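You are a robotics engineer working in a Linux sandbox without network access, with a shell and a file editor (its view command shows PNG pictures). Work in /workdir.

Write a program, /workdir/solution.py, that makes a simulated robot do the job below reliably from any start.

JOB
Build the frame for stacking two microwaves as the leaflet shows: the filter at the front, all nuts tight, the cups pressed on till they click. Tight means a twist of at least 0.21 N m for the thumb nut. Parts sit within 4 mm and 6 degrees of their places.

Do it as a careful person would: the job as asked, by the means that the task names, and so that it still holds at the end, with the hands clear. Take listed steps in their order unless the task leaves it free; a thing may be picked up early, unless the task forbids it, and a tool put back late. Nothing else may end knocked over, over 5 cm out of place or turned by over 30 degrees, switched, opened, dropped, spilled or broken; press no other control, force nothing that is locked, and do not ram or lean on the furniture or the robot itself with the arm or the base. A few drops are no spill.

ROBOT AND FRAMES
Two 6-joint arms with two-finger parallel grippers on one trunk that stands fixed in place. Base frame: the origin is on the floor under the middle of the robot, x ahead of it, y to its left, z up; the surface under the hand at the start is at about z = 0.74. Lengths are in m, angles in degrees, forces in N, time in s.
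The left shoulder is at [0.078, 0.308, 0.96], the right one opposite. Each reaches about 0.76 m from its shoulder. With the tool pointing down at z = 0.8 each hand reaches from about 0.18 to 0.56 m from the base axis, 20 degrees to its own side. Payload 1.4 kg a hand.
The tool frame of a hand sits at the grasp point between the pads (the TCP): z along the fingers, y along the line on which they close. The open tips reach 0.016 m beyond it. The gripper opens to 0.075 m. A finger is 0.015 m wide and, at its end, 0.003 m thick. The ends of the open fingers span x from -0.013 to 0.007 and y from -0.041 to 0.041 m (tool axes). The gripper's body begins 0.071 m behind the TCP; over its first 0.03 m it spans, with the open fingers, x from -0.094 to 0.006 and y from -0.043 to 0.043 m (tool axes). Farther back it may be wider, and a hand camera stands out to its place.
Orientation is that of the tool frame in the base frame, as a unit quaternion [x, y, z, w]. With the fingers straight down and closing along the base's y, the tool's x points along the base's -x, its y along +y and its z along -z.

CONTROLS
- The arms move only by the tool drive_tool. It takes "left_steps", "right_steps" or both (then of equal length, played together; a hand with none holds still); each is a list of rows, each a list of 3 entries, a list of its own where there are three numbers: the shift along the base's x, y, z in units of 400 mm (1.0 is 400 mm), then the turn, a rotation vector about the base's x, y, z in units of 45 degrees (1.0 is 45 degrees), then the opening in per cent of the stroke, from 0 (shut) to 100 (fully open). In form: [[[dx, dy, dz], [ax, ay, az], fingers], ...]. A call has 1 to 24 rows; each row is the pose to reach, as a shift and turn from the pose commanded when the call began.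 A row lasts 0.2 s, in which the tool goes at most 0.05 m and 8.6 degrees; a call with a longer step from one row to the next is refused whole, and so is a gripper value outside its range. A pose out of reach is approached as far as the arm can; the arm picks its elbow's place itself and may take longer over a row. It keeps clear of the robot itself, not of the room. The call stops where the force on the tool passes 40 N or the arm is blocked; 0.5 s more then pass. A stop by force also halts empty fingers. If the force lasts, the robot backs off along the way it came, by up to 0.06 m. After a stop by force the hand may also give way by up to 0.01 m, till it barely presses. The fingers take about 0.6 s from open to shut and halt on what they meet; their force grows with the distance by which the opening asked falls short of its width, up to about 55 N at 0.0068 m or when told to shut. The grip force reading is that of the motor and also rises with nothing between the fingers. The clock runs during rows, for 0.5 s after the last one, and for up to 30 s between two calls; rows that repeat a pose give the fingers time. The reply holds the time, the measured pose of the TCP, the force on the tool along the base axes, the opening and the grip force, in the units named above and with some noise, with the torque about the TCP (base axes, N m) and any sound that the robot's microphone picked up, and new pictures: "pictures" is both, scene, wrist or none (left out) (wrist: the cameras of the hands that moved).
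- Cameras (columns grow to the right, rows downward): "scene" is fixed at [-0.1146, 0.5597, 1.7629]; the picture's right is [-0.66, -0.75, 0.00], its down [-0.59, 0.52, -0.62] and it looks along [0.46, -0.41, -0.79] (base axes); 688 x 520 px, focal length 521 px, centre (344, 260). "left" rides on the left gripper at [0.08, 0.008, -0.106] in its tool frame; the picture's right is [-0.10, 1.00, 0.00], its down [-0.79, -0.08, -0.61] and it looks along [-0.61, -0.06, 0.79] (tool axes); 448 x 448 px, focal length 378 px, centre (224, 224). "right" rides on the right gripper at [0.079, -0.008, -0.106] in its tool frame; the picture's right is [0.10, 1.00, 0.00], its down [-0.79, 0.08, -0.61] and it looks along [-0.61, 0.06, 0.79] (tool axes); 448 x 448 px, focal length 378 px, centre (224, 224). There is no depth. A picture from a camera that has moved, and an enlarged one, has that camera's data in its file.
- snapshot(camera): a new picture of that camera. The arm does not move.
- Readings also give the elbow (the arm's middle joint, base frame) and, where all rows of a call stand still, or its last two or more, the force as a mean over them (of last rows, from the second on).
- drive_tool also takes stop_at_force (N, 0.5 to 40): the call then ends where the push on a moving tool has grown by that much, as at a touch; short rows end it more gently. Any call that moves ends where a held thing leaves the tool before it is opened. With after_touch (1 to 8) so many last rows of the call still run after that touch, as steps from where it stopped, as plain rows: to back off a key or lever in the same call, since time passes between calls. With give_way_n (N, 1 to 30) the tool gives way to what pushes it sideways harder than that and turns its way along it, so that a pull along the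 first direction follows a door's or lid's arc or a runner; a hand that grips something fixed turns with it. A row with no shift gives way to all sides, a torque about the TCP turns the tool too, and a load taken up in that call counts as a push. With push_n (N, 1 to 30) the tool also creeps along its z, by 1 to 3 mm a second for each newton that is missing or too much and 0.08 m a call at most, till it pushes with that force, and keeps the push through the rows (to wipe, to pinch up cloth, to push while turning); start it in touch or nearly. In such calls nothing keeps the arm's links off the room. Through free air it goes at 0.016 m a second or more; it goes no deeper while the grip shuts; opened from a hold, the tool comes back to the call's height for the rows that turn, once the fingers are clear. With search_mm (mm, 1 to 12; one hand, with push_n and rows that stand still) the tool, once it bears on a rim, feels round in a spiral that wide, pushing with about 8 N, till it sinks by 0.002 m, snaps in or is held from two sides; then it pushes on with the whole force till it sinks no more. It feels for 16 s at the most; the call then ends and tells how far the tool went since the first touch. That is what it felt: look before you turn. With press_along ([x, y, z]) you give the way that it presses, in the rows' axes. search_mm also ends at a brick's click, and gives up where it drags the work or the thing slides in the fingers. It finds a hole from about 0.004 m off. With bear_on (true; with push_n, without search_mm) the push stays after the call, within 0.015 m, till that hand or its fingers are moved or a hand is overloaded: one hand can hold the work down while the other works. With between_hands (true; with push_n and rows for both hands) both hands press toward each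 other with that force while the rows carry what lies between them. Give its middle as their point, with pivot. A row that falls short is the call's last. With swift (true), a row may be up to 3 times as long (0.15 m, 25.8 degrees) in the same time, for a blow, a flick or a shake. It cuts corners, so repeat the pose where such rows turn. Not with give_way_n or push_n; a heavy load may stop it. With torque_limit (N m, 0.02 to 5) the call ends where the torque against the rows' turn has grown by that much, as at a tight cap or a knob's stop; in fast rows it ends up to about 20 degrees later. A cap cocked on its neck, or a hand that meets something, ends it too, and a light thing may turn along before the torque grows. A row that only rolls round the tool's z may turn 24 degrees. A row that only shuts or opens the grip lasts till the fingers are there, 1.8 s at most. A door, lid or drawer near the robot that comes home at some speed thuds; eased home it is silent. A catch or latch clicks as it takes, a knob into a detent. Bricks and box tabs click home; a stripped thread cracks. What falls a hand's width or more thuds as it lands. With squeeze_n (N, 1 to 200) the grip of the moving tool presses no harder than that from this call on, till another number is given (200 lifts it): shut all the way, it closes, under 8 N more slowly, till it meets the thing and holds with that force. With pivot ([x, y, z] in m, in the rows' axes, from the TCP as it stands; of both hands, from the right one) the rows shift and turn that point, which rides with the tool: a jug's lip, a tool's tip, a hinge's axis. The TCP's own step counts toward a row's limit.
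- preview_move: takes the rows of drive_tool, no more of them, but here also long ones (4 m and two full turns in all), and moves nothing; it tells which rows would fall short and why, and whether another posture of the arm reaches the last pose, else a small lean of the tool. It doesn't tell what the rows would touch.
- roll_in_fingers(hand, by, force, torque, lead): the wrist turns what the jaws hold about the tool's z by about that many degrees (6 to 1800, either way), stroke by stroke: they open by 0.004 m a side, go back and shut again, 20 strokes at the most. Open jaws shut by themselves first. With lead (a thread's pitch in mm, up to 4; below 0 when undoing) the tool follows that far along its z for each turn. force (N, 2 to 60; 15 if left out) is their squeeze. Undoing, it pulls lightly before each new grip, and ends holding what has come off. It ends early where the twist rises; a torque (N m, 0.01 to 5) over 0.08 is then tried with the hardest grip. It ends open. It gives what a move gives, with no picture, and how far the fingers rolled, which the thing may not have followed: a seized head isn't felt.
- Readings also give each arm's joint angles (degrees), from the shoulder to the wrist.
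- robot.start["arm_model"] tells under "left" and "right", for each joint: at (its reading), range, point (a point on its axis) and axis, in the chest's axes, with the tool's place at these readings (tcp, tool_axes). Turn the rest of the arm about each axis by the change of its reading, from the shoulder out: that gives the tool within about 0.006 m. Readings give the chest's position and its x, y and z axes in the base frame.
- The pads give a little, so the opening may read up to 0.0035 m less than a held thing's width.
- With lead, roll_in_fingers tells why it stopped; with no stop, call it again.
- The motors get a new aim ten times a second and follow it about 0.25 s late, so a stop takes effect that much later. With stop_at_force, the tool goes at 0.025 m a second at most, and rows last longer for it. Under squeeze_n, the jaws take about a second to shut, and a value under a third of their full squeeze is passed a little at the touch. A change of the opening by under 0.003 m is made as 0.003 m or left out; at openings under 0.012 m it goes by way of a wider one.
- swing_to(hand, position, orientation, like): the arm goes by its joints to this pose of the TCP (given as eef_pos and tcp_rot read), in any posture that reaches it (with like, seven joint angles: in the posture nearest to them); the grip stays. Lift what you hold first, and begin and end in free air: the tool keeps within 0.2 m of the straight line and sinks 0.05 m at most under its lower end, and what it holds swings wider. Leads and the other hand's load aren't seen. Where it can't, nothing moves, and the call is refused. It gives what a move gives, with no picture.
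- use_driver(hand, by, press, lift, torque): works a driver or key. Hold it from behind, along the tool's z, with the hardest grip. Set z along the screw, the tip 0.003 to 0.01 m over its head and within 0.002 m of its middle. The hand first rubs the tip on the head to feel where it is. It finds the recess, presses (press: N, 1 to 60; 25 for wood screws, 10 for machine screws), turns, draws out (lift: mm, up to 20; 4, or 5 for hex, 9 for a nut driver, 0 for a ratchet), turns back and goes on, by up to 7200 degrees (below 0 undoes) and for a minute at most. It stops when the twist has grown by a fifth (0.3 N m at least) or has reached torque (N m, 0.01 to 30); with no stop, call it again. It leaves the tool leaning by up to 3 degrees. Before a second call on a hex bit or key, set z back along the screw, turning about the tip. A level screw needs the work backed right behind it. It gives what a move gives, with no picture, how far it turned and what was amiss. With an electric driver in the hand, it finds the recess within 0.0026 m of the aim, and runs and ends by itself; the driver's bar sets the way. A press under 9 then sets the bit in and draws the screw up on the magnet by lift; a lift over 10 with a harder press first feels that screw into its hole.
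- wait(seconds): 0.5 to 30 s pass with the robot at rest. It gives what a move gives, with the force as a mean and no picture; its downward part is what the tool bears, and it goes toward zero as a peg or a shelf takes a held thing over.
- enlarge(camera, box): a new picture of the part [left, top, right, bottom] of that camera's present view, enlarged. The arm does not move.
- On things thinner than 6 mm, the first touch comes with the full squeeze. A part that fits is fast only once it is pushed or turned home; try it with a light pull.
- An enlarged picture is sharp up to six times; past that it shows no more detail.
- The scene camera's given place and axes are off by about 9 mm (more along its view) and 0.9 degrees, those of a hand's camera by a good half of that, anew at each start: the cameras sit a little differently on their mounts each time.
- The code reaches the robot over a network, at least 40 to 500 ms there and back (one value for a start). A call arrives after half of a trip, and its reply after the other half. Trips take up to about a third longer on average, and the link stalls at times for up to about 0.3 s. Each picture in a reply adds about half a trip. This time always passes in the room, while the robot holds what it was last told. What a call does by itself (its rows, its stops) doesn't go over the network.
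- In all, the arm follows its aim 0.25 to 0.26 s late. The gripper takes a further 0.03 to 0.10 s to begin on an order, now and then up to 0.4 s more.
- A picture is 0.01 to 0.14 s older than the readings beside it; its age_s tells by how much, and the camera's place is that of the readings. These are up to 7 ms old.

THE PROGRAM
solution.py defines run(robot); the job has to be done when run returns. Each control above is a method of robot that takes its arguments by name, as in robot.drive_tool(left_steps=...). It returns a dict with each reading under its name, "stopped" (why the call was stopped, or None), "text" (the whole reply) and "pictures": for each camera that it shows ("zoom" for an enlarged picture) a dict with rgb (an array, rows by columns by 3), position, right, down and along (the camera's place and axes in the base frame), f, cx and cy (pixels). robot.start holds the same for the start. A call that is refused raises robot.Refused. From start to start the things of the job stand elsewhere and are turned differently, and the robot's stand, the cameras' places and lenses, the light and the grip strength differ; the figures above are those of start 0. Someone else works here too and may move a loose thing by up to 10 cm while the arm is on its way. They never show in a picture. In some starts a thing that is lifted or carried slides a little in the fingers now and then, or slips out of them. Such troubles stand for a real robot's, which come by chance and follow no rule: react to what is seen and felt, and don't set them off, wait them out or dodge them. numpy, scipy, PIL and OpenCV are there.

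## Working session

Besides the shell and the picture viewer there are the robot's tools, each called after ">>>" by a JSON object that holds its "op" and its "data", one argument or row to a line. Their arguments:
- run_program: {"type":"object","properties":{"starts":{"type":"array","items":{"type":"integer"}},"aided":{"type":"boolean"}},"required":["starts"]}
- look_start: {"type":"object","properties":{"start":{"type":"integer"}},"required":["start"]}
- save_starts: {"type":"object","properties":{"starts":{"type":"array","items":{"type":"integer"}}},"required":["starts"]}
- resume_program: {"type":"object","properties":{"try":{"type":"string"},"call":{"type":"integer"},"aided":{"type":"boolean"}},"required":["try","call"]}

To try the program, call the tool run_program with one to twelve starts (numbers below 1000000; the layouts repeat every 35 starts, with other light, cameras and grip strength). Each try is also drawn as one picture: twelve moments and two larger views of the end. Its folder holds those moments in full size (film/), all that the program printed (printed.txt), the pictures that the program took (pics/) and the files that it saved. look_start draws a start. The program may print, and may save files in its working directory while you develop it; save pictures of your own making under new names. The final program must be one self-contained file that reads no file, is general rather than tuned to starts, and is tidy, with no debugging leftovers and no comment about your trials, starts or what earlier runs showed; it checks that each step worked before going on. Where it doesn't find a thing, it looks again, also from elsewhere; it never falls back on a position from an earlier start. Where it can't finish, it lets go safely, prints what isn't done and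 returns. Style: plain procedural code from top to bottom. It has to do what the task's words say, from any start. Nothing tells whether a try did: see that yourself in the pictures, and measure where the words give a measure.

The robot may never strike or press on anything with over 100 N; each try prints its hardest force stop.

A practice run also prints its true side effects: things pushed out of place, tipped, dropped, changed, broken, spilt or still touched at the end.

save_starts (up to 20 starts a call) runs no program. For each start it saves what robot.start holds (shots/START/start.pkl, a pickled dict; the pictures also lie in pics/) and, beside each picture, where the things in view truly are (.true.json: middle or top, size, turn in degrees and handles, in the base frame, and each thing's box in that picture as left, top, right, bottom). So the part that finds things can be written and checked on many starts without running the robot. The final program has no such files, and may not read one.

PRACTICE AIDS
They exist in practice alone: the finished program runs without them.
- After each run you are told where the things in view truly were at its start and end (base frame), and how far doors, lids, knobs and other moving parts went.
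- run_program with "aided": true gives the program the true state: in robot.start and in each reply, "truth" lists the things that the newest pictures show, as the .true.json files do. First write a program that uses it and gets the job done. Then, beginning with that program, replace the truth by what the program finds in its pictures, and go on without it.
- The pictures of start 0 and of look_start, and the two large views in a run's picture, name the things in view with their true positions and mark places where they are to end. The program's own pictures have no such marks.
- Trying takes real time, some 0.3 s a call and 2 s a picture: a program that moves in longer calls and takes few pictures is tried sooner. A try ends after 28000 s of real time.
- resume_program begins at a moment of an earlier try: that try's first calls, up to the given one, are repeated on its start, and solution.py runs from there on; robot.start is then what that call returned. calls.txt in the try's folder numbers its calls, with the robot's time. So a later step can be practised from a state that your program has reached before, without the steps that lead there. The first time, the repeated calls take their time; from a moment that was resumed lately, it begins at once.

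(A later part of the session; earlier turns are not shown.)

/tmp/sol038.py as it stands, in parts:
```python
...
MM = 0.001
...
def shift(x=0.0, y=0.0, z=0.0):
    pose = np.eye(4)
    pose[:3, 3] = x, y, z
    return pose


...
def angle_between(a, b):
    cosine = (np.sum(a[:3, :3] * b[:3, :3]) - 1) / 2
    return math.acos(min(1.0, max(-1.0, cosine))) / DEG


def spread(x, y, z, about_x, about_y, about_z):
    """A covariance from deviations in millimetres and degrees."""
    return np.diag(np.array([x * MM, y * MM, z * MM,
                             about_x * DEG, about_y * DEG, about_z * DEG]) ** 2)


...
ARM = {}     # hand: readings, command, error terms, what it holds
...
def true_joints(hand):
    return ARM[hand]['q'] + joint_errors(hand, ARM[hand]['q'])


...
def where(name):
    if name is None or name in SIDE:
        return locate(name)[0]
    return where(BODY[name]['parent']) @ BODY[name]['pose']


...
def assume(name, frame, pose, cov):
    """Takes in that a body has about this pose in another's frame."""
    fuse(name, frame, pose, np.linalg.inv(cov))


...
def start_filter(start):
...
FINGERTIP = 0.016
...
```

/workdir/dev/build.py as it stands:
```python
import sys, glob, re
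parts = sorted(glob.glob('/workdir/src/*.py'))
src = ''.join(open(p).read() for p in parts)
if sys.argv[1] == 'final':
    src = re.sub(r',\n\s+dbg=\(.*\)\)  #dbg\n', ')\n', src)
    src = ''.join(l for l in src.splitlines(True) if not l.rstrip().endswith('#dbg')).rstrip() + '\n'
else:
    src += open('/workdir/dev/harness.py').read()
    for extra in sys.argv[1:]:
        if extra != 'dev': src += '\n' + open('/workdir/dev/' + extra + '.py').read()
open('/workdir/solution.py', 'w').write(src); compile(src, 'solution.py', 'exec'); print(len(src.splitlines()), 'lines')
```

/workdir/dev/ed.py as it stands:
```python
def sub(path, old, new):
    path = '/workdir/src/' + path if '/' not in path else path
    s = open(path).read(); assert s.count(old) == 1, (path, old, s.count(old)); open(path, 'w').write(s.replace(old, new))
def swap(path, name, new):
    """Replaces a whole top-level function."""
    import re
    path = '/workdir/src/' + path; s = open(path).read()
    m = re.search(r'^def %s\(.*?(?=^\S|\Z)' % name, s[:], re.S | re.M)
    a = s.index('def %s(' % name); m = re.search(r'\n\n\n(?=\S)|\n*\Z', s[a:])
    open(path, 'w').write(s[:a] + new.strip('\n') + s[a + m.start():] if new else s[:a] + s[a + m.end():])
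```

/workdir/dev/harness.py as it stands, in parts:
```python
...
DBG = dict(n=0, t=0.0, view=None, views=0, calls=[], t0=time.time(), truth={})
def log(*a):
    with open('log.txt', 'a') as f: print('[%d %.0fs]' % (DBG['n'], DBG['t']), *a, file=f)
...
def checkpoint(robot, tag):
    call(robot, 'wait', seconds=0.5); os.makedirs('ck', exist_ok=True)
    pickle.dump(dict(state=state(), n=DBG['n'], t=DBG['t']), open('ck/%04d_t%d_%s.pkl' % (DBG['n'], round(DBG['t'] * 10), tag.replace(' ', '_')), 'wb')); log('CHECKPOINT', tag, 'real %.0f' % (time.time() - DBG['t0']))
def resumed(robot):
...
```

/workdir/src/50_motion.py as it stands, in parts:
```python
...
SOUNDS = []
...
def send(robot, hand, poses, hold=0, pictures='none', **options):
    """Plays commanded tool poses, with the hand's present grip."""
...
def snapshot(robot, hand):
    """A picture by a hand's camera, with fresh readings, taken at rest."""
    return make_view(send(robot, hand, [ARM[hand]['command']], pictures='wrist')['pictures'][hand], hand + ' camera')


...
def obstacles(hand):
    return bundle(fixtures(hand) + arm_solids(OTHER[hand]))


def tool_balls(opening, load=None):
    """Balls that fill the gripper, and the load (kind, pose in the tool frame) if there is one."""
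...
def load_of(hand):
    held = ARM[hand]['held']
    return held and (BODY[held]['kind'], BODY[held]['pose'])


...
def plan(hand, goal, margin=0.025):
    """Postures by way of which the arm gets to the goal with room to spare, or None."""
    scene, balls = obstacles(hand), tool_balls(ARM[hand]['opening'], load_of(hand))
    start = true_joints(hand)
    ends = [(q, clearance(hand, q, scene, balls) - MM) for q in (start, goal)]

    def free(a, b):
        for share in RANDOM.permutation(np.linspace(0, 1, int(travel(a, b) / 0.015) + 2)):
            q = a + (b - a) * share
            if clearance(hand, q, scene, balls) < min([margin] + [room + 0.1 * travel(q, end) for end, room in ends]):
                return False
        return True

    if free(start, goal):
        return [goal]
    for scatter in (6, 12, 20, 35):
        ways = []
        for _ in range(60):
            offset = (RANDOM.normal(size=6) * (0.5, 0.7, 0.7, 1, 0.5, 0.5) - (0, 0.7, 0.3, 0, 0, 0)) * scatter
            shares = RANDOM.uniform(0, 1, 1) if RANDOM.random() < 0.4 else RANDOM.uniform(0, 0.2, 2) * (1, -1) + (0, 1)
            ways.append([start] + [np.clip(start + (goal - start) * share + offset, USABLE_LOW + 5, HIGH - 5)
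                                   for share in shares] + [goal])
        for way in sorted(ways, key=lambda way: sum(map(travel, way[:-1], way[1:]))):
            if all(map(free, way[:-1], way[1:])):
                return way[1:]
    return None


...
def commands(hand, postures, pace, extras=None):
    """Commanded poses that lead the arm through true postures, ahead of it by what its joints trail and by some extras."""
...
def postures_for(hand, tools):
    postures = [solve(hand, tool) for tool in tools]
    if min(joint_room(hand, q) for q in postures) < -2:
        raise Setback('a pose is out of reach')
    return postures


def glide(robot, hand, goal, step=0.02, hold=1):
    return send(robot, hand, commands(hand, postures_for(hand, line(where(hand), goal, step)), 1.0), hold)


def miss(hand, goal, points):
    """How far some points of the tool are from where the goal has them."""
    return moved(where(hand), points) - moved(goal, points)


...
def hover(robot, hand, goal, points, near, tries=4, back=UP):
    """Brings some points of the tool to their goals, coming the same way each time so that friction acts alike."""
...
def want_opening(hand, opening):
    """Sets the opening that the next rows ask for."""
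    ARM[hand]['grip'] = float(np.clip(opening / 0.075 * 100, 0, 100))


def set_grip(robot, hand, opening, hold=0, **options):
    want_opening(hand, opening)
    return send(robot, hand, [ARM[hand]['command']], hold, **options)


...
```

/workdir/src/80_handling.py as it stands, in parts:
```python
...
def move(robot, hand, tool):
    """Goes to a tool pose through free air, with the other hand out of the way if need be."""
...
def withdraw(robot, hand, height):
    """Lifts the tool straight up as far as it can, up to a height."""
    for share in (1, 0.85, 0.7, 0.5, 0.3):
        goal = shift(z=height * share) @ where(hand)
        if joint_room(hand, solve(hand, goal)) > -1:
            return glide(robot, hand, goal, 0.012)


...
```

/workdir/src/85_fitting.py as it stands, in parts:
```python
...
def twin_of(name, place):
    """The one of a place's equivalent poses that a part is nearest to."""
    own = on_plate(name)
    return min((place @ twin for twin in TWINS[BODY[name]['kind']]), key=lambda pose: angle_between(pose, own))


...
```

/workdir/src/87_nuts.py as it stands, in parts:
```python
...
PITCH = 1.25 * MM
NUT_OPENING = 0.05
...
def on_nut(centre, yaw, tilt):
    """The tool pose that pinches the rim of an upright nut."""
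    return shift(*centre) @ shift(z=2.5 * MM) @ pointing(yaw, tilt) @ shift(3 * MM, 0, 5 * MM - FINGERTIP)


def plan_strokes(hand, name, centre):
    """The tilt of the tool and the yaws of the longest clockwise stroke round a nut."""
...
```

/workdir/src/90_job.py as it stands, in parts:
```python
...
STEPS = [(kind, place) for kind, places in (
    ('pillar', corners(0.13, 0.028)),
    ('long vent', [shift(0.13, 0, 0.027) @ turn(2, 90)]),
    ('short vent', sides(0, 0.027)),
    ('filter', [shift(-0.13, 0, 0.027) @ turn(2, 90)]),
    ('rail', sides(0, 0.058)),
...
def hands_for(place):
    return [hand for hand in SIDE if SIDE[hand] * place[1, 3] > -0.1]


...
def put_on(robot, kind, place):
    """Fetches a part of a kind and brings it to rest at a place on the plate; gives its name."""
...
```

```bash
cd /workdir && cat src/40_vision.py | sed -n 1,60p; grep -n "^def " src/40_vision.py; sed -n '/^def sight/,$p' src/40_vision.py
```

```text
# ---------------------------------------------------------------- fitting edges to pictures

def opponent(rgb):
    red, green, blue = np.moveaxis(rgb.astype(np.float32), 2, 0)
    return np.dstack([(red + green + blue) / 3, (red - blue) * 0.6, (red + blue - 2 * green) * 0.35])


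def make_view(picture, camera):
    """Edges are found in the picture's tones, but placed in linear light, where blur does not shift them."""
    rgb = picture['rgb']
    return dict(camera=camera, rgb=rgb, f=picture['f'], centre=np.array([picture['cx'], picture['cy']]),
                size=np.array(rgb.shape[1::-1]), tones=opponent(rgb), light=opponent(((rgb + 14.0) / 269) ** 2.4))


def project(view, points):
    """Pixels of points given in the camera's frame."""
    return points[..., :2] / np.maximum(points[..., 2:], MM) * view['f'] + view['centre']


def in_picture(view, points, border=4):
    pixels = project(view, points)
    return (points[..., 2] > 0.02) & np.all((pixels > border) & (pixels < view['size'] - border), axis=-1)


def hidden(eye, points, solids, slack=0.0):
    """Which points have a solid between them and the eye, more than the slack before them."""
    planes, starts = bundle(solids)
    near = planes[:, :3] @ eye + planes[:, 3]
    far = points @ planes[:, :3].T + planes[:, 3]
    cut = near / (near - far + 1e-12)
    enter = np.maximum.reduceat(np.where(near > 0, np.where(far > 0, 2, cut), -1), starts, axis=1)
    leave = np.minimum.reduceat(np.where((near <= 0) & (far > 0), cut, 1), starts, axis=1)
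    before = 1 - slack / np.linalg.norm(points - eye, axis=1, keepdims=True)
    return np.any((enter > 0) & (enter < np.minimum(leave, before)), axis=1)


def in_sight(view, points, name=None):
    """Which points of the room nothing known hides from the camera, the named body apart."""
    eye = where(view['camera'])[:3, 3]
    columns = BODY[view['camera']]['columns']
    grow = MM + math.sqrt(FILTER['cov'][columns, columns][0, 0])
    robot = ROBOT_SOLIDS + arm_solids('left', grow) + arm_solids('right', grow)
    seen = ~hidden(eye, points, robot)
    others = [planes for other in things() if other != name for planes in body_solids(other)]
    return seen & ~hidden(eye, points, others, 4 * MM) if others else seen


def squashing(name):
    """How the fingers deform a body: a held cup goes oval."""
    body = BODY[name]
    if body['kind'] != 'cup' or body['parent'] not in SIDE:
        return np.eye(4)
    narrow = min(1.0, ARM[body['parent']]['opening'] / 0.039)
    axes = turn(2, math.atan2(-body['pose'][1, 0], body['pose'][1, 1]) / DEG)
    return axes @ np.diag([1 + 0.2 * (1 - narrow), narrow, 1, 1]) @ axes.T


def own_samples(view, name, pose, spacing=4):
    """Visible points on a body's edges, with tangents and edge numbers; pose is in the camera's frame."""
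    form, squash = SHAPE[BODY[name]['kind']], squashing(name)
3:def opponent(rgb):
8:def make_view(picture, camera):
15:def project(view, points):
20:def in_picture(view, points, border=4):
25:def hidden(eye, points, solids, slack=0.0):
37:def in_sight(view, points, name=None):
48:def squashing(name):
58:def own_samples(view, name, pose, spacing=4):
84:def edge_samples(view, names, pose):
94:def edge_geometry(view, pose, points, tangents):
105:def nearest_edges(view, pixels, normals, reach):
123:def edge_map(view):
139:def search_edges(view, names, pose, cov):
182:def fit_edges(view, names, pose, expected, cov):
217:def match(view, name, guesses=(), around=None, riders=()):
229:def sight(view, name, guesses=(), around=None, support=0.5):
239:def colour_mask(view, colour):
254:def on_level(view, pixels, height):
def sight(view, name, guesses=(), around=None, support=0.5):
    """Measures a body in a picture: True if it is found, False if not, None if it is out of view."""
    fit = match(view, name, guesses, around)
    found = fit and bool(fit['support'] >= support and fit['surprise'] < 6)
    dbg_sight(view, name, fit, found)  #dbg
    if found:
        fuse(name, view['camera'], fit['pose'], fit['information'], fit['pull'])
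    return found


def colour_mask(view, colour):
    """Where the picture shows a colour, with the holes in coloured things filled."""
    if colour not in view:
        red, green, blue = np.moveaxis(cv2.GaussianBlur(view['rgb'].astype(np.float32), (0, 0), 0.8) + 4, 2, 0)
        masks = dict(red=(red > 2.1 * green) & (red > 2.1 * blue) & (green < 1.35 * blue) & (red > 50),
                     blue=(blue > 1.45 * red) & (blue > 1.2 * green) & (blue > 24),
                     orange=(red > 0.97 * green) & (green > 1.44 * blue) & (red > 50),
                     black=np.maximum(red, np.maximum(green, blue)) < max(62, 0.48 * np.median(red[:len(red) // 3])))
        mask = cv2.morphologyEx(np.uint8(masks[colour]), cv2.MORPH_CLOSE, np.ones((5, 5), np.uint8))
        if colour != 'black':
            cv2.drawContours(mask, cv2.findContours(mask, cv2.RETR_EXTERNAL, cv2.CHAIN_APPROX_SIMPLE)[0], -1, 1, -1)
        view[colour] = np.float32(mask)
    return view[colour]


def on_level(view, pixels, height):
    """The points of a level plane that some pixels show."""
    camera = where(view['camera'])
    pixels = np.atleast_2d(pixels)
    rays = np.c_[(pixels - view['centre']) / view['f'], np.ones(len(pixels))] @ camera[:3, :3].T
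    return camera[:3, 3] + rays * (height - camera[2, 3]) / np.minimum(rays[:, 2:], -1e-3)
```

```bash
cd /workdir && cat > /tmp/e.py <<'EOF'
exec(open('/workdir/dev/ed.py').read())
swap('87_nuts.py', 'sweep', '''
def stroke(robot, hand, centre, yaws, tilt, opening, **options):
    """Sets the grip, then swings the tool round a nut through some yaws."""
    want_opening(hand, opening)
    postures = postures_for(hand, [on_nut(centre, yaw, tilt) for yaw in yaws])
    return send(robot, hand, [ARM[hand]['command']] + commands(hand, postures, 3.0), 1, swift=True, **options)
''')
sub('50_motion.py', "scene, balls = obstacles(hand), tool_balls(ARM[hand]['opening'], load_of(hand))\n    start = true_joints(hand)",
    "scene, balls = obstacles(hand), tool_balls(max(ARM[hand]['opening'], ARM[hand]['grip'] * 0.75 * MM), load_of(hand))\n    start = true_joints(hand)")
EOF
python3 /tmp/e.py
cat > dev/expnut.py <<'EOF'
def true_nut(seat):
    c = [t for t in (DBG['truth']['things'] if isinstance(DBG['truth'], dict) else DBG['truth']) if 'nut' in t['name']]
    if not c: return None
    t = min(c, key=lambda t: np.linalg.norm(np.array(t['centre']) - seat))
    return t
def run(robot):
    start_filter(robot.start); resumed(robot)
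    try:
      for kind, place in STEPS[10:12]:
        name = put_on(robot, kind, place @ shift(z=7.3 * MM))
        checkpoint(robot, 'nut on')
        hand = hands_for(place)[0]; arm = ARM[hand]
        seat = (where('plate') @ place)[:3, 3]
        tilt, yaws = plan_strokes(hand, name, seat)
        yaws = np.linspace(yaws[0], yaws[-1], int((yaws[0] - yaws[-1]) / 21) + 2)
        log('strokes', tilt, yaws, true_nut(seat))
        advance = PITCH * (yaws[0] - yaws[-1]) / 360
        height, trim = 7.3 * MM, np.zeros(3)
        want_opening(hand, NUT_OPENING)
        move(robot, hand, on_nut(seat + (0, 0, 0.03), yaws[0], tilt))
        glide(robot, hand, on_nut(seat + (0, 0, height), yaws[0], tilt), 0.005)
        hover(robot, hand, on_nut(seat + (0, 0, height), yaws[0], tilt), [(0, 0, FINGERTIP)], 1.5 * MM, 2)
        for number in range(17):
            centre = seat + (0, 0, max(height, 0))
            off = miss(hand, on_nut(centre, yaws[0], tilt), (0, 0, FINGERTIP))
            if number: trim = np.clip(trim - 0.7 * off, -6 * MM, 6 * MM)
            stroke(robot, hand, centre - (0, 0, 1.5 * MM), yaws[1:], tilt, 0, squeeze_n=12 if number < 15 else 8)
            log('stroke', number, '%.1f' % (height / MM), (off / MM).round(1), 'end', (miss(hand, on_nut(centre, yaws[-1], tilt), (0, 0, FINGERTIP)) / MM).round(1), '%.1f' % angle_between(where(hand), on_nut(centre, yaws[-1], tilt)), '%.1f' % (arm['opening'] / MM), arm['squeeze'], arm['twist'], arm['force'])
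            height -= advance
            stroke(robot, hand, centre + trim - (0, 0, advance), yaws[-2::-1], tilt, NUT_OPENING)
            if number % 2 or number > 10:
                view = snapshot(robot, hand); t = true_nut(seat); log('   true', t['centre'], t['yaw'])
        for squeeze in (8, 12, 16, 25, 42) if place[0, 3] > 0 else (42,):
            set_grip(robot, hand, 0, 1, squeeze_n=squeeze)
            log('squeeze', squeeze, arm['squeeze'], arm['twist'])
            for yaw in np.arange(yaws[0] - 4, yaws[0] - (41 if place[0, 3] > 0 else 100), -4):
                send(robot, hand, commands(hand, postures_for(hand, [on_nut(centre, yaw, tilt)]), 1.0), 2)
                log('   turned', yaws[0] - yaw, '%.1f' % angle_between(where(hand), on_nut(centre, yaws[0], tilt)), arm['twist'], arm['force'], arm['squeeze'], SOUNDS)
            stroke(robot, hand, centre + trim, np.linspace(yaw, yaws[0], 6)[1:], tilt, NUT_OPENING)
            view = snapshot(robot, hand); t = true_nut(seat); log('   true', t['centre'], t['yaw'])
        withdraw(robot, hand, 0.04)
        assume(name, 'plate', twin_of(name, place), spread(1, 1, 0.3, 1, 0.3, 3))
    except Exception:
        log('FAILED', traceback.format_exc())
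EOF
python3 dev/build.py dev expnut
```

```text
2415 lines
```

>>> {"op": "resume_program", "data": {
  "try": "038_start16",
  "call": 738,
  "aided": true
}}

```text
start 16: the program crashed; ended at 1169 s after 0 calls; force stops 0; side effects: none; picture: runs/039_start16/film.png
truly, at the start (base frame, m): stacking plate middle [0.374, -0.004, 0.781], turned -91.0 degrees; air filter middle [0.175, -0.062, 0.772], turned -93.0 degrees; short vent panel middle [0.499, 0.393, 0.772], turned 0.0 degrees; top rail middle [0.507, 0.318, 0.768], turned -90.0 degrees; rear stop middle [0.154, 0.513, 0.764], turned -173.0 degrees; corner pillar middle [0.223, 0.347, 0.765], turned -120.0 degrees; corner pillar middle [0.602, 0.469, 0.765], turned 166.0 degrees; long vent panel middle [0.613, -0.015, 0.772], turned -84.0 degrees; short vent panel middle [0.36, -0.402, 0.772], turned -3.0 degrees; top rail middle [0.373, -0.327, 0.768], turned -93.0 degrees; corner pillar middle [0.174, -0.529, 0.765], turned -63.0 degrees; corner pillar middle [0.484, -0.587, 0.769], turned -125.0 degrees; thumb nut middle [0.248, 0.537, 0.755], turned -90.0 degrees; foot cup middle [0.403, 0.54, 0.757], turned -90.0 degrees; thumb nut middle [0.313, 0.537, 0.755], turned -90.0 degrees; foot cup middle [0.403, 0.47, 0.757], turned -90.0 degrees
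truly, at the end (base frame, m): stacking plate middle [0.375, -0.004, 0.781], turned -91.0 degrees; air filter middle [0.245, -0.002, 0.768], turned -91.0 degrees; short vent panel middle [0.376, 0.226, 0.768], turned 0.0 degrees; top rail middle [0.39, 0.226, 0.802], turned -90.0 degrees; rear stop middle [0.154, 0.513, 0.764], turned -173.0 degrees; corner pillar middle [0.507, 0.224, 0.769], turned -91.0 degrees; corner pillar middle [0.247, 0.228, 0.769], turned 90.0 degrees; long vent panel middle [0.504, -0.007, 0.768], turned -91.0 degrees; short vent panel middle [0.373, -0.235, 0.768], turned 0.0 degrees; top rail middle [0.385, -0.234, 0.802], turned -91.0 degrees; rear stop middle [0.389, -0.608, 0.764], turned -138.0 degrees; corner pillar middle [0.502, -0.236, 0.769], turned -91.0 degrees; corner pillar middle [0.242, -0.233, 0.769], turned -1.0 degrees; thumb nut middle [0.248, 0.537, 0.755], turned -90.0 degrees; foot cup middle [0.403, 0.54, 0.757], turned -90.0 degrees; thumb nut middle [0.313, 0.537, 0.755], turned -90.0 degrees
Traceback (most recent call last):
  File "solution.py", line 2378, in run
    start_filter(robot.start); resumed(robot)
    ~~~~~~~~~~~~^^^^^^^^^^^^^
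  File "solution.py", line 534, in start_filter
    mount = inverse(arm['read']) @ camera_pose(start['pictures'][hand])
                                               ~~~~~~~~~~~~~~~~~^^^^^^
KeyError: 'left'
```

```bash
cd /workdir && cat >> dev/harness.py <<'EOF'
_start_filter = start_filter
def start_filter(start):
    if start.get('t', 0) < 0.2: _start_filter(start)
EOF
python3 dev/build.py dev expnut
```

```text
2418 lines
```

>>> {"op": "resume_program", "data": {
  "try": "038_start16",
  "call": 738,
  "aided": true
}}

```text
start 16: the program ran to its end; ended at 1656 s after 236 calls; force stops 0; side effects: none; picture: runs/040_start16/film.png
truly, at the start (base frame, m): stacking plate middle [0.374, -0.004, 0.781], turned -91.0 degrees; air filter middle [0.175, -0.062, 0.772], turned -93.0 degrees; short vent panel middle [0.499, 0.393, 0.772], turned 0.0 degrees; top rail middle [0.507, 0.318, 0.768], turned -90.0 degrees; rear stop middle [0.154, 0.513, 0.764], turned -173.0 degrees; corner pillar middle [0.223, 0.347, 0.765], turned -120.0 degrees; corner pillar middle [0.602, 0.469, 0.765], turned 166.0 degrees; long vent panel middle [0.613, -0.015, 0.772], turned -84.0 degrees; short vent panel middle [0.36, -0.402, 0.772], turned -3.0 degrees; top rail middle [0.373, -0.327, 0.768], turned -93.0 degrees; corner pillar middle [0.174, -0.529, 0.765], turned -63.0 degrees; corner pillar middle [0.484, -0.587, 0.769], turned -125.0 degrees; thumb nut middle [0.248, 0.537, 0.755], turned -90.0 degrees; foot cup middle [0.403, 0.54, 0.757], turned -90.0 degrees; thumb nut middle [0.313, 0.537, 0.755], turned -90.0 degrees; foot cup middle [0.403, 0.47, 0.757], turned -90.0 degrees
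truly, at the end (base frame, m): stacking plate middle [0.374, -0.004, 0.781], turned -91.0 degrees; air filter middle [0.245, -0.001, 0.768], turned -91.0 degrees; short vent panel middle [0.376, 0.226, 0.768], turned 0.0 degrees; top rail middle [0.39, 0.226, 0.802], turned -90.0 degrees; rear stop middle [0.154, 0.513, 0.764], turned -173.0 degrees; corner pillar middle [0.507, 0.224, 0.769], turned -91.0 degrees; corner pillar middle [0.247, 0.228, 0.769], turned 90.0 degrees; long vent panel middle [0.504, -0.007, 0.768], turned -91.0 degrees; short vent panel middle [0.372, -0.235, 0.768], turned 0.0 degrees; top rail middle [0.385, -0.234, 0.802], turned -91.0 degrees; rear stop middle [0.389, -0.608, 0.764], turned -138.0 degrees; corner pillar middle [0.502, -0.236, 0.769], turned -91.0 degrees; corner pillar middle [0.242, -0.233, 0.769], turned -1.0 degrees; thumb nut middle [0.247, 0.227, 0.811], turned -162.0 degrees; foot cup middle [0.403, 0.54, 0.757], turned -90.0 degrees; thumb nut middle [0.507, 0.225, 0.811], turned -164.0 degrees
```

```bash
cd /workdir; grep -v "  see \|hover" runs/040_start16/log.txt | cut -c1-190
```

```text
[738 1168s] RESUMED /workdir/runs/038_start16/ck/0738_10_rail.pkl 1168.5 1168.5
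[738 1168s] grasp nut 3 24 0.7 ('left', 'steep 4', 29, 'lean 0', array([ 0.,  0., 14.]), array([-37.,  33., 114.,  32.,  87., -78.]))
[740 1176s] grasp nut 3 24 0.6 ('left', 'steep 2', 28, 'lean 0', array([ 0., -0., 14.]), array([-35.,  34., 114.,  31.,  91., -74.]))
[744 1184s] closed nut 3 29.1 of 27.6 16.7 (1.04 -1.46 4.22 | 0.18 -0.25 -0.09)
[745 1186s] lifted [-2.7132 -1.5367 -4.1763] [-0.9296 -0.9094 -2.8314] [ 2.4  0.9 -1.4]
[750 1196s] at [[-2.4, 1.0, 19.0]] [-4.1  0.9 -0.2]
[755 1208s] at [[1.8, 1.1, 12.9]] [ 5.7 -2.   4.6]
[756 1214s] at [[0.7, 0.6, 12.5]] [-6.6  1.3 -0.1]
[757 1220s] at [[-0.6, -2.5, 2.3]] [ 4.1 -0.5 -0.6]
[758 1222s] at [[0.1, -2.1, 1.7]] [ 2.4 -0.2  1. ]
[762 1227s] SEATED? nut 3 True [[0.3, -0.9, 1.4]] 3.55847168483534
[763 1229s] CHECKPOINT nut on real 83
[763 1229s] strokes 15 [ 80.1316  59.5066  38.8816  18.2566  -2.3684 -22.9934 -43.6184 -64.2434 -84.8684] {'name': 'thumb nut', 'centre': [0.507, 0.225, 0.819], 'size': [0.029, 0.029, 0.015]
[767 1242s] stroke 0 7.3 [-1.  -0.2 -3.7] end [ 0.1 -1.3 -4.2] 0.2 28.8 14.0 0.08 [-1.7 -1.1 -1.4]
[769 1248s] stroke 1 6.7 [-1.  -0.1  0.1] end [ 0.2 -2.1 -0.7] 0.4 29.5 14.1 0.06 [-4.  -0.5  0.3]
[771 1252s]    true [0.507, 0.225, 0.818] -101.0
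[772 1256s] stroke 2 6.2 [ 0.7 -0.8  0.2] end [ 0.5 -1.6 -1.2] 0.2 28.8 10.2 0.07 [1.1 0.2 0.3]
[774 1263s] stroke 3 5.6 [-0.5  0.5 -0.1] end [ 0.4 -2.7 -1.1] 0.5 29.5 14.0 0.02 [-3.8 -0.6  0.2]
[776 1268s]    true [0.507, 0.225, 0.817] -69.0
[777 1272s] stroke 4 5.0 [1.4 0.6 0.7] end [ 0.4 -3.5 -1.1] 0.7 28.8 12.1 0.06 [-2.8 -1.3 -0.4]
[779 1279s] stroke 5 4.4 [-0.   0.5 -0.9] end [ 0.4 -2.3 -2.6] 0.3 29.5 14.0 0.07 [-3.1  0.2 -0.4]
[781 1282s]    true [0.507, 0.225, 0.816] -39.0
[782 1286s] stroke 6 3.9 [ 0.1 -0.1  1.4] end [ 0.1 -1.9 -1.7] 0.2 28.8 9.8 0.02 [-3.2 -0.6  0.6]
[784 1293s] stroke 7 3.3 [-1.7  0.9 -1.5] end [ 0.4 -2.4 -1.9] 0.2 29.5 13.8 -0.02 [-3.4  0.  -0.1]
[786 1298s]    true [0.507, 0.225, 0.814] -9.0
[787 1302s] stroke 8 2.7 [ 1.4 -0.6  0.4] end [ 0.5 -2.2 -0.2] 0.5 28.8 13.1 0.02 [-1.2 -1.1 -0.1]
[789 1309s] stroke 9 2.1 [-0.9 -0.7  0.8] end [ 0.5 -1.6  0.2] 0.5 29.5 14.2 0.03 [-4.  -0.6 -0.6]
[791 1313s]    true [0.507, 0.225, 0.813] 21.0
[792 1317s] stroke 10 1.6 [ 0.4  0.5 -1.5] end [ 0.5 -3.  -2. ] 0.3 28.8 12.6 -0.02 [-4.1  0.2  0. ]
[794 1324s] stroke 11 1.0 [-1.4  0.3  1.2] end [ 0.3 -2.  -0.6] 0.3 29.5 14.4 0.05 [-3.9 -1.   0.6]
[796 1328s]    true [0.507, 0.225, 0.812] 51.0
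[797 1332s] stroke 12 0.4 [ 0.9  0.2 -0.4] end [ 0.3 -2.4 -1.8] 0.3 28.8 9.6 0.05 [-5.   0.  -0.8]
[799 1336s]    true [0.507, 0.225, 0.812] -114.0
[800 1340s] stroke 13 -0.1 [ 1.3 -0.3  1.2] end [ 0.3 -1.4 -1.1] 0.7 29.5 12.3 0.08 [-2.1 -0.5  0.2]
[802 1344s]    true [0.507, 0.225, 0.811] -153.0
[803 1348s] stroke 14 -0.7 [ 0.5 -0.4 -1.1] end [ 0.2 -2.8 -2. ] 0.7 29.5 12.1 0.11 [-3.   0.   0.1]
[805 1351s]    true [0.507, 0.225, 0.811] -155.0
[806 1355s] stroke 15 -1.3 [-0.5  0.2  0.2] end [ 0.3 -1.8 -1.7] 0.7 29.5 8.4 0.09 [-3.6 -0.7  0.4]
[808 1359s]    true [0.507, 0.225, 0.811] -159.0
[809 1363s] stroke 16 -1.9 [ 0.9  0.  -0.6] end [ 0.2 -0.9 -2.2] 0.6 29.5 10.1 0.15 [-4.4 -0.6  0.7]
[811 1366s]    true [0.507, 0.225, 0.811] -161.0
[812 1369s] squeeze 8 7.6 -0.06
[813 1370s]    turned 4.0 3.2 0.14 [ 3.5 -2.5  1.2] 7.4 []
[814 1371s]    turned 8.0 6.9 0.14 [ 3.3 -1.6  0.6] 9.7 []
[815 1372s]    turned 12.0 11.4 0.15 [ 1.2 -0.9  0.3] 10.6 []
[816 1374s]    turned 16.0 15.1 0.13 [ 4.2 -1.2  0.1] 10.3 []
[817 1375s]    turned 20.0 19.2 0.08 [ 2.5 -0.4  1.1] 9.8 []
[818 1376s]    turned 24.0 23.2 0.09 [ 3.4 -0.2 -0.1] 9.4 []
[819 1377s]    turned 28.0 27.5 0.09 [ 3.3 -0.2 -0.9] 8.4 []
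[820 1378s]    turned 32.0 31.3 0.15 [ 2.  -1.3 -0.5] 6.8 []
[821 1380s]    turned 36.0 35.0 0.14 [ 5.1 -0.5  0. ] 7.1 []
[822 1381s]    turned 40.0 39.2 0.16 [ 4.5 -0.1  0.1] 8.2 []
[824 1384s]    true [0.507, 0.225, 0.811] -161.0
[825 1386s] squeeze 12 13.3 -0.05
[826 1388s]    turned 4.0 2.8 0.19 [ 3.  -2.   1.2] 13.3 []
[827 1389s]    turned 8.0 6.7 0.25 [ 3.5 -1.9 -0.1] 14.5 []
[828 1390s]    turned 12.0 11.0 0.2 [ 4.9 -1.5  1. ] 11.4 []
[829 1391s]    turned 16.0 14.8 0.16 [ 3.8 -1.6  0.8] 12.2 []
[830 1392s]    turned 20.0 19.1 0.11 [ 4.  -0.6 -0.1] 11.4 []
[831 1393s]    turned 24.0 23.4 0.08 [ 3.3 -1.1 -0.4] 10.8 []
[832 1394s]    turned 28.0 27.4 0.05 [ 5.   0.  -0.2] 9.3 []
[833 1396s]    turned 32.0 31.4 0.02 [ 4.  -0.3 -0.3] 7.8 []
[834 1397s]    turned 36.0 34.6 0.16 [ 3.6 -1.2  0.6] 8.5 []
[835 1398s]    turned 40.0 39.0 0.2 [ 2.2 -0.3 -0.1] 10.4 []
[837 1401s]    true [0.507, 0.225, 0.811] -161.0
[838 1404s] squeeze 16 14.1 -0.04
[839 1405s]    turned 4.0 2.7 0.21 [ 4.4 -0.9  1.2] 13.9 []
[840 1406s]    turned 8.0 6.8 0.24 [ 1.2 -0.8  0.4] 14.2 []
[841 1407s]    turned 12.0 10.8 0.22 [ 0.1 -0.8  2. ] 15.8 []
[842 1408s]    turned 16.0 15.0 0.17 [ 0.6 -1.   0.2] 16.5 []
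[843 1409s]    turned 20.0 19.2 0.16 [ 4.4 -0.8  0.2] 16.1 []
[844 1411s]    turned 24.0 23.2 0.14 [ 2.7 -1.5  1.1] 15.4 []
[845 1412s]    turned 28.0 27.6 0.07 [ 2.6 -0.7  0.2] 13.6 []
[846 1413s]    turned 32.0 31.1 0.04 [ 3.2 -1.3  0. ] 12.8 []
[847 1414s]    turned 36.0 34.3 0.2 [ 2.5 -1.4  0.6] 13.2 []
[848 1415s]    turned 40.0 38.4 0.22 [ 2.7 -0.6  0.5] 15.1 []
[850 1418s]    true [0.507, 0.225, 0.811] -161.0
[851 1420s] squeeze 25 25.9 0.0
[852 1422s]    turned 4.0 2.2 0.27 [ 2.8 -0.5 -0.8] 25.4 []
[853 1423s]    turned 8.0 5.7 0.37 [ 2.5 -1.3  1.5] 26.2 []
[854 1424s]    turned 12.0 9.9 0.33 [ 2.8 -0.7  0.7] 28.3 []
[855 1426s]    turned 16.0 14.4 0.21 [ 1.  -0.7  0.3] 26.1 []
[856 1427s]    turned 20.0 18.8 0.21 [ 2.9 -1.5  1. ] 25.6 []
[857 1428s]    turned 24.0 23.0 0.16 [ 3.5 -0.6  0.9] 25.4 []
[858 1429s]    turned 28.0 27.1 0.15 [0.4 1.  0.5] 24.8 []
[859 1430s]    turned 32.0 30.8 0.12 [3.8 0.3 0.7] 23.1 []
[860 1432s]    turned 36.0 34.1 0.3 [ 4.8 -1.2  0.2] 23.0 []
[861 1433s]    turned 40.0 37.8 0.37 [ 4.5 -1.   0.2] 23.2 []
[863 1436s]    true [0.507, 0.225, 0.811] -162.0
[864 1437s] squeeze 42 36.1 -0.02
[865 1438s]    turned 4.0 2.5 0.26 [ 3.3 -1.6  1.2] 35.5 []
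[866 1440s]    turned 8.0 5.5 0.46 [ 3.4 -1.3  1.6] 35.9 []
[867 1441s]    turned 12.0 9.0 0.47 [ 0.6 -1.2  2.7] 36.7 []
[868 1442s]    turned 16.0 13.4 0.43 [ 2.8 -2.3  0.3] 37.9 []
[869 1443s]    turned 20.0 18.0 0.32 [ 2.  -0.5  1.2] 38.7 []
[870 1444s]    turned 24.0 22.4 0.3 [ 2.8 -1.1  1.2] 37.9 []
[871 1446s]    turned 28.0 26.4 0.23 [ 2.6 -0.7  2.2] 37.9 []
[872 1447s]    turned 32.0 30.8 0.11 [ 1.  -0.4 -0.8] 35.7 []
[873 1448s]    turned 36.0 33.9 0.29 [1.2 0.5 1. ] 35.0 []
[874 1449s]    turned 40.0 37.2 0.45 [ 3.9 -0.8 -0.4] 35.0 []
[876 1452s]    true [0.507, 0.225, 0.811] -164.0
[877 1454s] grasp nut 2 24 0.5 ('left', 'steep 1', 29, 'lean 0', array([ 0.,  0., 14.]), array([-55.,  32., 117.,  32.,  91.,  30.]))
[880 1460s] grasp nut 2 24 0.5 ('left', 'steep 2', 29, 'lean 0', array([ 0., -0., 14.]), array([-56.,  32., 117.,  31.,  89.,  31.]))
[885 1471s] closed nut 2 28.8 of 28.6 15.7 (1.29 0.11 2.59 | -0.04 0.22 0.26)
[886 1473s] lifted [-2.204  -1.3489 -5.1397] [ 1.0359 -0.99   -2.649 ] [-1.   0.4 -2.1]
[891 1481s] at [[-1.1, -0.6, 22.7]] [-0.3 -0.4 -1. ]
[893 1485s] at [[-0.3, 0.2, 5.8]] [-0.9  0.1  0.6]
[894 1487s] at [[-0.2, -0.3, 1.1]] [0.1 0.4 7. ]
[898 1492s] SEATED? nut 2 True [[-0.1, -1.4, 1.5]] 2.7948406147819163
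[899 1494s] CHECKPOINT nut on real 488
[899 1494s] strokes 5 [ 68.8039  48.1789  27.5539   6.9289 -13.6961 -34.3211 -54.9461 -75.5711 -96.1961] {'name': 'thumb nut', 'centre': [0.247, 0.227, 0.819], 'size': [0.029, 0.029, 0.015],
[902 1501s] stroke 0 7.3 [-0.6 -0.  -1.8] end [-0.8 -2.5 -3.6] 0.6 28.8 13.8 0.06 [ 1.5 -0.6 -3. ]
[904 1508s] stroke 1 6.7 [-1.3  0.3  0.4] end [-0.2 -2.8 -0.4] 0.9 29.5 14.6 0.02 [ 1.8 -0.1  1.2]
[906 1511s]    true [0.247, 0.227, 0.818] -79.0
[907 1516s] stroke 2 6.2 [-0.4  1.9 -0.4] end [-0.3 -3.  -1.4] 1.2 28.8 13.0 0.02 [ 0.7 -1.3  1.3]
[909 1522s] stroke 3 5.6 [-0.1 -0.9 -0.4] end [-0.2 -1.6 -1.5] 0.6 29.5 13.5 0.05 [ 0.6 -0.3  0.2]
[911 1526s]    true [0.247, 0.227, 0.817] -50.0
[912 1530s] stroke 4 5.0 [ 1.  -0.6  0.7] end [-0.2 -2.6 -0.3] 1.0 28.8 12.5 0.03 [ 1.  -0.9  1.5]
[914 1537s] stroke 5 4.4 [-0.6  1.2  0.3] end [-0.2 -3.  -0.8] 1.0 29.5 14.1 0.01 [ 1.7 -1.   1.1]
[916 1540s]    true [0.247, 0.227, 0.816] -20.0
[917 1544s] stroke 6 3.9 [-0.7 -0.6 -0.5] end [-0.  -2.1 -1.2] 0.8 28.8 11.7 0.08 [ 2.5 -0.5 -0.9]
[919 1551s] stroke 7 3.3 [-1.   0.3 -1.6] end [-0.4 -2.8 -1.7] 0.7 29.5 13.8 0.04 [ 2.9 -0.2 -0.1]
[921 1555s]    true [0.247, 0.227, 0.814] 10.0
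[922 1559s] stroke 8 2.7 [0.4 0.1 1.9] end [-0.1 -2.8  0.7] 1.0 28.8 12.6 0.03 [ 2.2 -0.4  2. ]
[924 1566s] stroke 9 2.1 [ 0.3  0.1 -0.6] end [-0.3 -2.  -0.9] 0.6 29.5 14.3 0.06 [ 1.9 -1.6  0.2]
[926 1569s]    true [0.247, 0.227, 0.813] 41.0
[927 1573s] stroke 10 1.6 [ 0.8 -0.4 -0.1] end [-0.3 -2.5 -1. ] 0.8 28.8 9.5 0.06 [ 0.  -0.1  0.6]
[929 1580s] stroke 11 1.0 [-0.1  0.1  0.3] end [-0.2 -2.2 -0.8] 0.7 29.5 14.4 0.02 [ 1.5 -0.3  1.3]
[931 1584s]    true [0.247, 0.227, 0.812] 71.0
[932 1588s] stroke 12 0.4 [-0.1 -0.8  0.1] end [-0.2 -2.2 -1. ] 0.7 28.8 9.9 0.05 [ 1.6 -0.1  0.4]
[934 1591s]    true [0.247, 0.227, 0.812] -94.0
[935 1595s] stroke 13 -0.1 [-0.2  0.4 -0.6] end [-0.1 -2.2 -1.6] 1.4 29.5 12.9 0.11 [ 0.3 -0.2  0.1]
[937 1599s]    true [0.247, 0.227, 0.811] -135.0
[938 1603s] stroke 14 -0.7 [ 0.4 -0.6 -0.4] end [-0.3 -2.9 -1.2] 1.4 29.5 11.7 0.17 [ 1.2 -1.2  0.2]
[940 1606s]    true [0.247, 0.227, 0.811] -140.0
[941 1611s] stroke 15 -1.3 [-0.1  0.1  0.2] end [ 0.1  0.7 -1. ] 1.0 29.8 10.6 0.14 [ 3.1  0.1 -0.4]
[943 1614s]    true [0.247, 0.227, 0.811] -142.0
[944 1618s] stroke 16 -1.9 [-0.9  0.7 -0.6] end [-0.2 -2.1 -1.2] 1.2 29.5 7.4 0.1 [ 2.3 -1.4  1.2]
[946 1622s]    true [0.247, 0.227, 0.811] -149.0
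[947 1623s] squeeze 42 37.1 -0.05
[948 1625s]    turned 4.0 3.4 0.16 [-1.6  1.   0.5] 35.1 []
[949 1626s]    turned 8.0 6.7 0.16 [-1.5  0.4  0.5] 34.5 []
[950 1627s]    turned 12.0 9.6 0.34 [-1.6 -0.6  0.1] 34.0 []
[951 1628s]    turned 16.0 13.0 0.39 [-0.9  0.8  0.8] 34.4 []
[952 1629s]    turned 20.0 17.0 0.41 [-1.4  0.7  0.2] 34.5 []
[953 1630s]    turned 24.0 20.4 0.46 [-1.4  0.1  1.4] 35.0 []
[954 1632s]    turned 28.0 25.4 0.38 [-1.8  1.5  0.7] 35.7 []
[955 1633s]    turned 32.0 29.6 0.31 [-0.5 -0.3 -4.2] 37.3 []
[956 1634s]    turned 36.0 33.7 0.27 [-2.   1.6  0.2] 36.9 []
[957 1635s]    turned 40.0 38.4 0.21 [-0.4  0.4 -0.3] 35.7 []
[958 1636s]    turned 44.0 42.7 0.11 [ 0.3  0.2 -5.5] 34.8 []
[959 1637s]    turned 48.0 46.1 0.25 [-1.3  0.8  0. ] 33.6 []
[960 1639s]    turned 52.0 49.1 0.39 [ 0.8  0.1 -3.5] 33.8 []
[961 1640s]    turned 56.0 52.6 0.48 [ 0.   1.7 -2.7] 34.0 []
[962 1641s]    turned 60.0 57.1 0.4 [-1.2  0.6 -1.5] 35.8 []
[963 1642s]    turned 64.0 61.2 0.37 [ 2.9 -0.8 -0.9] 36.6 []
[964 1643s]    turned 68.0 65.6 0.29 [-1.2  1.5  0.8] 37.1 []
[965 1644s]    turned 72.0 70.2 0.26 [-0.2 -0.6 -4. ] 36.0 []
[966 1646s]    turned 76.0 74.9 0.14 [-0.3 -0.3  0. ] 34.4 []
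[967 1647s]    turned 80.0 78.1 0.27 [ 3.1 -0.5 -0.3] 33.8 []
[968 1648s]    turned 84.0 81.2 0.39 [ 3.  -1.2 -0.2] 33.1 []
[969 1649s]    turned 88.0 84.4 0.49 [-1.2  0.8  0. ] 34.3 []
[970 1650s]    turned 92.0 88.8 0.44 [ 2.5 -0.3  0. ] 35.5 []
[971 1652s]    turned 96.0 93.4 0.35 [-1.3 -0.1  1.3] 36.2 []
[973 1654s]    true [0.247, 0.227, 0.811] -162.0
```

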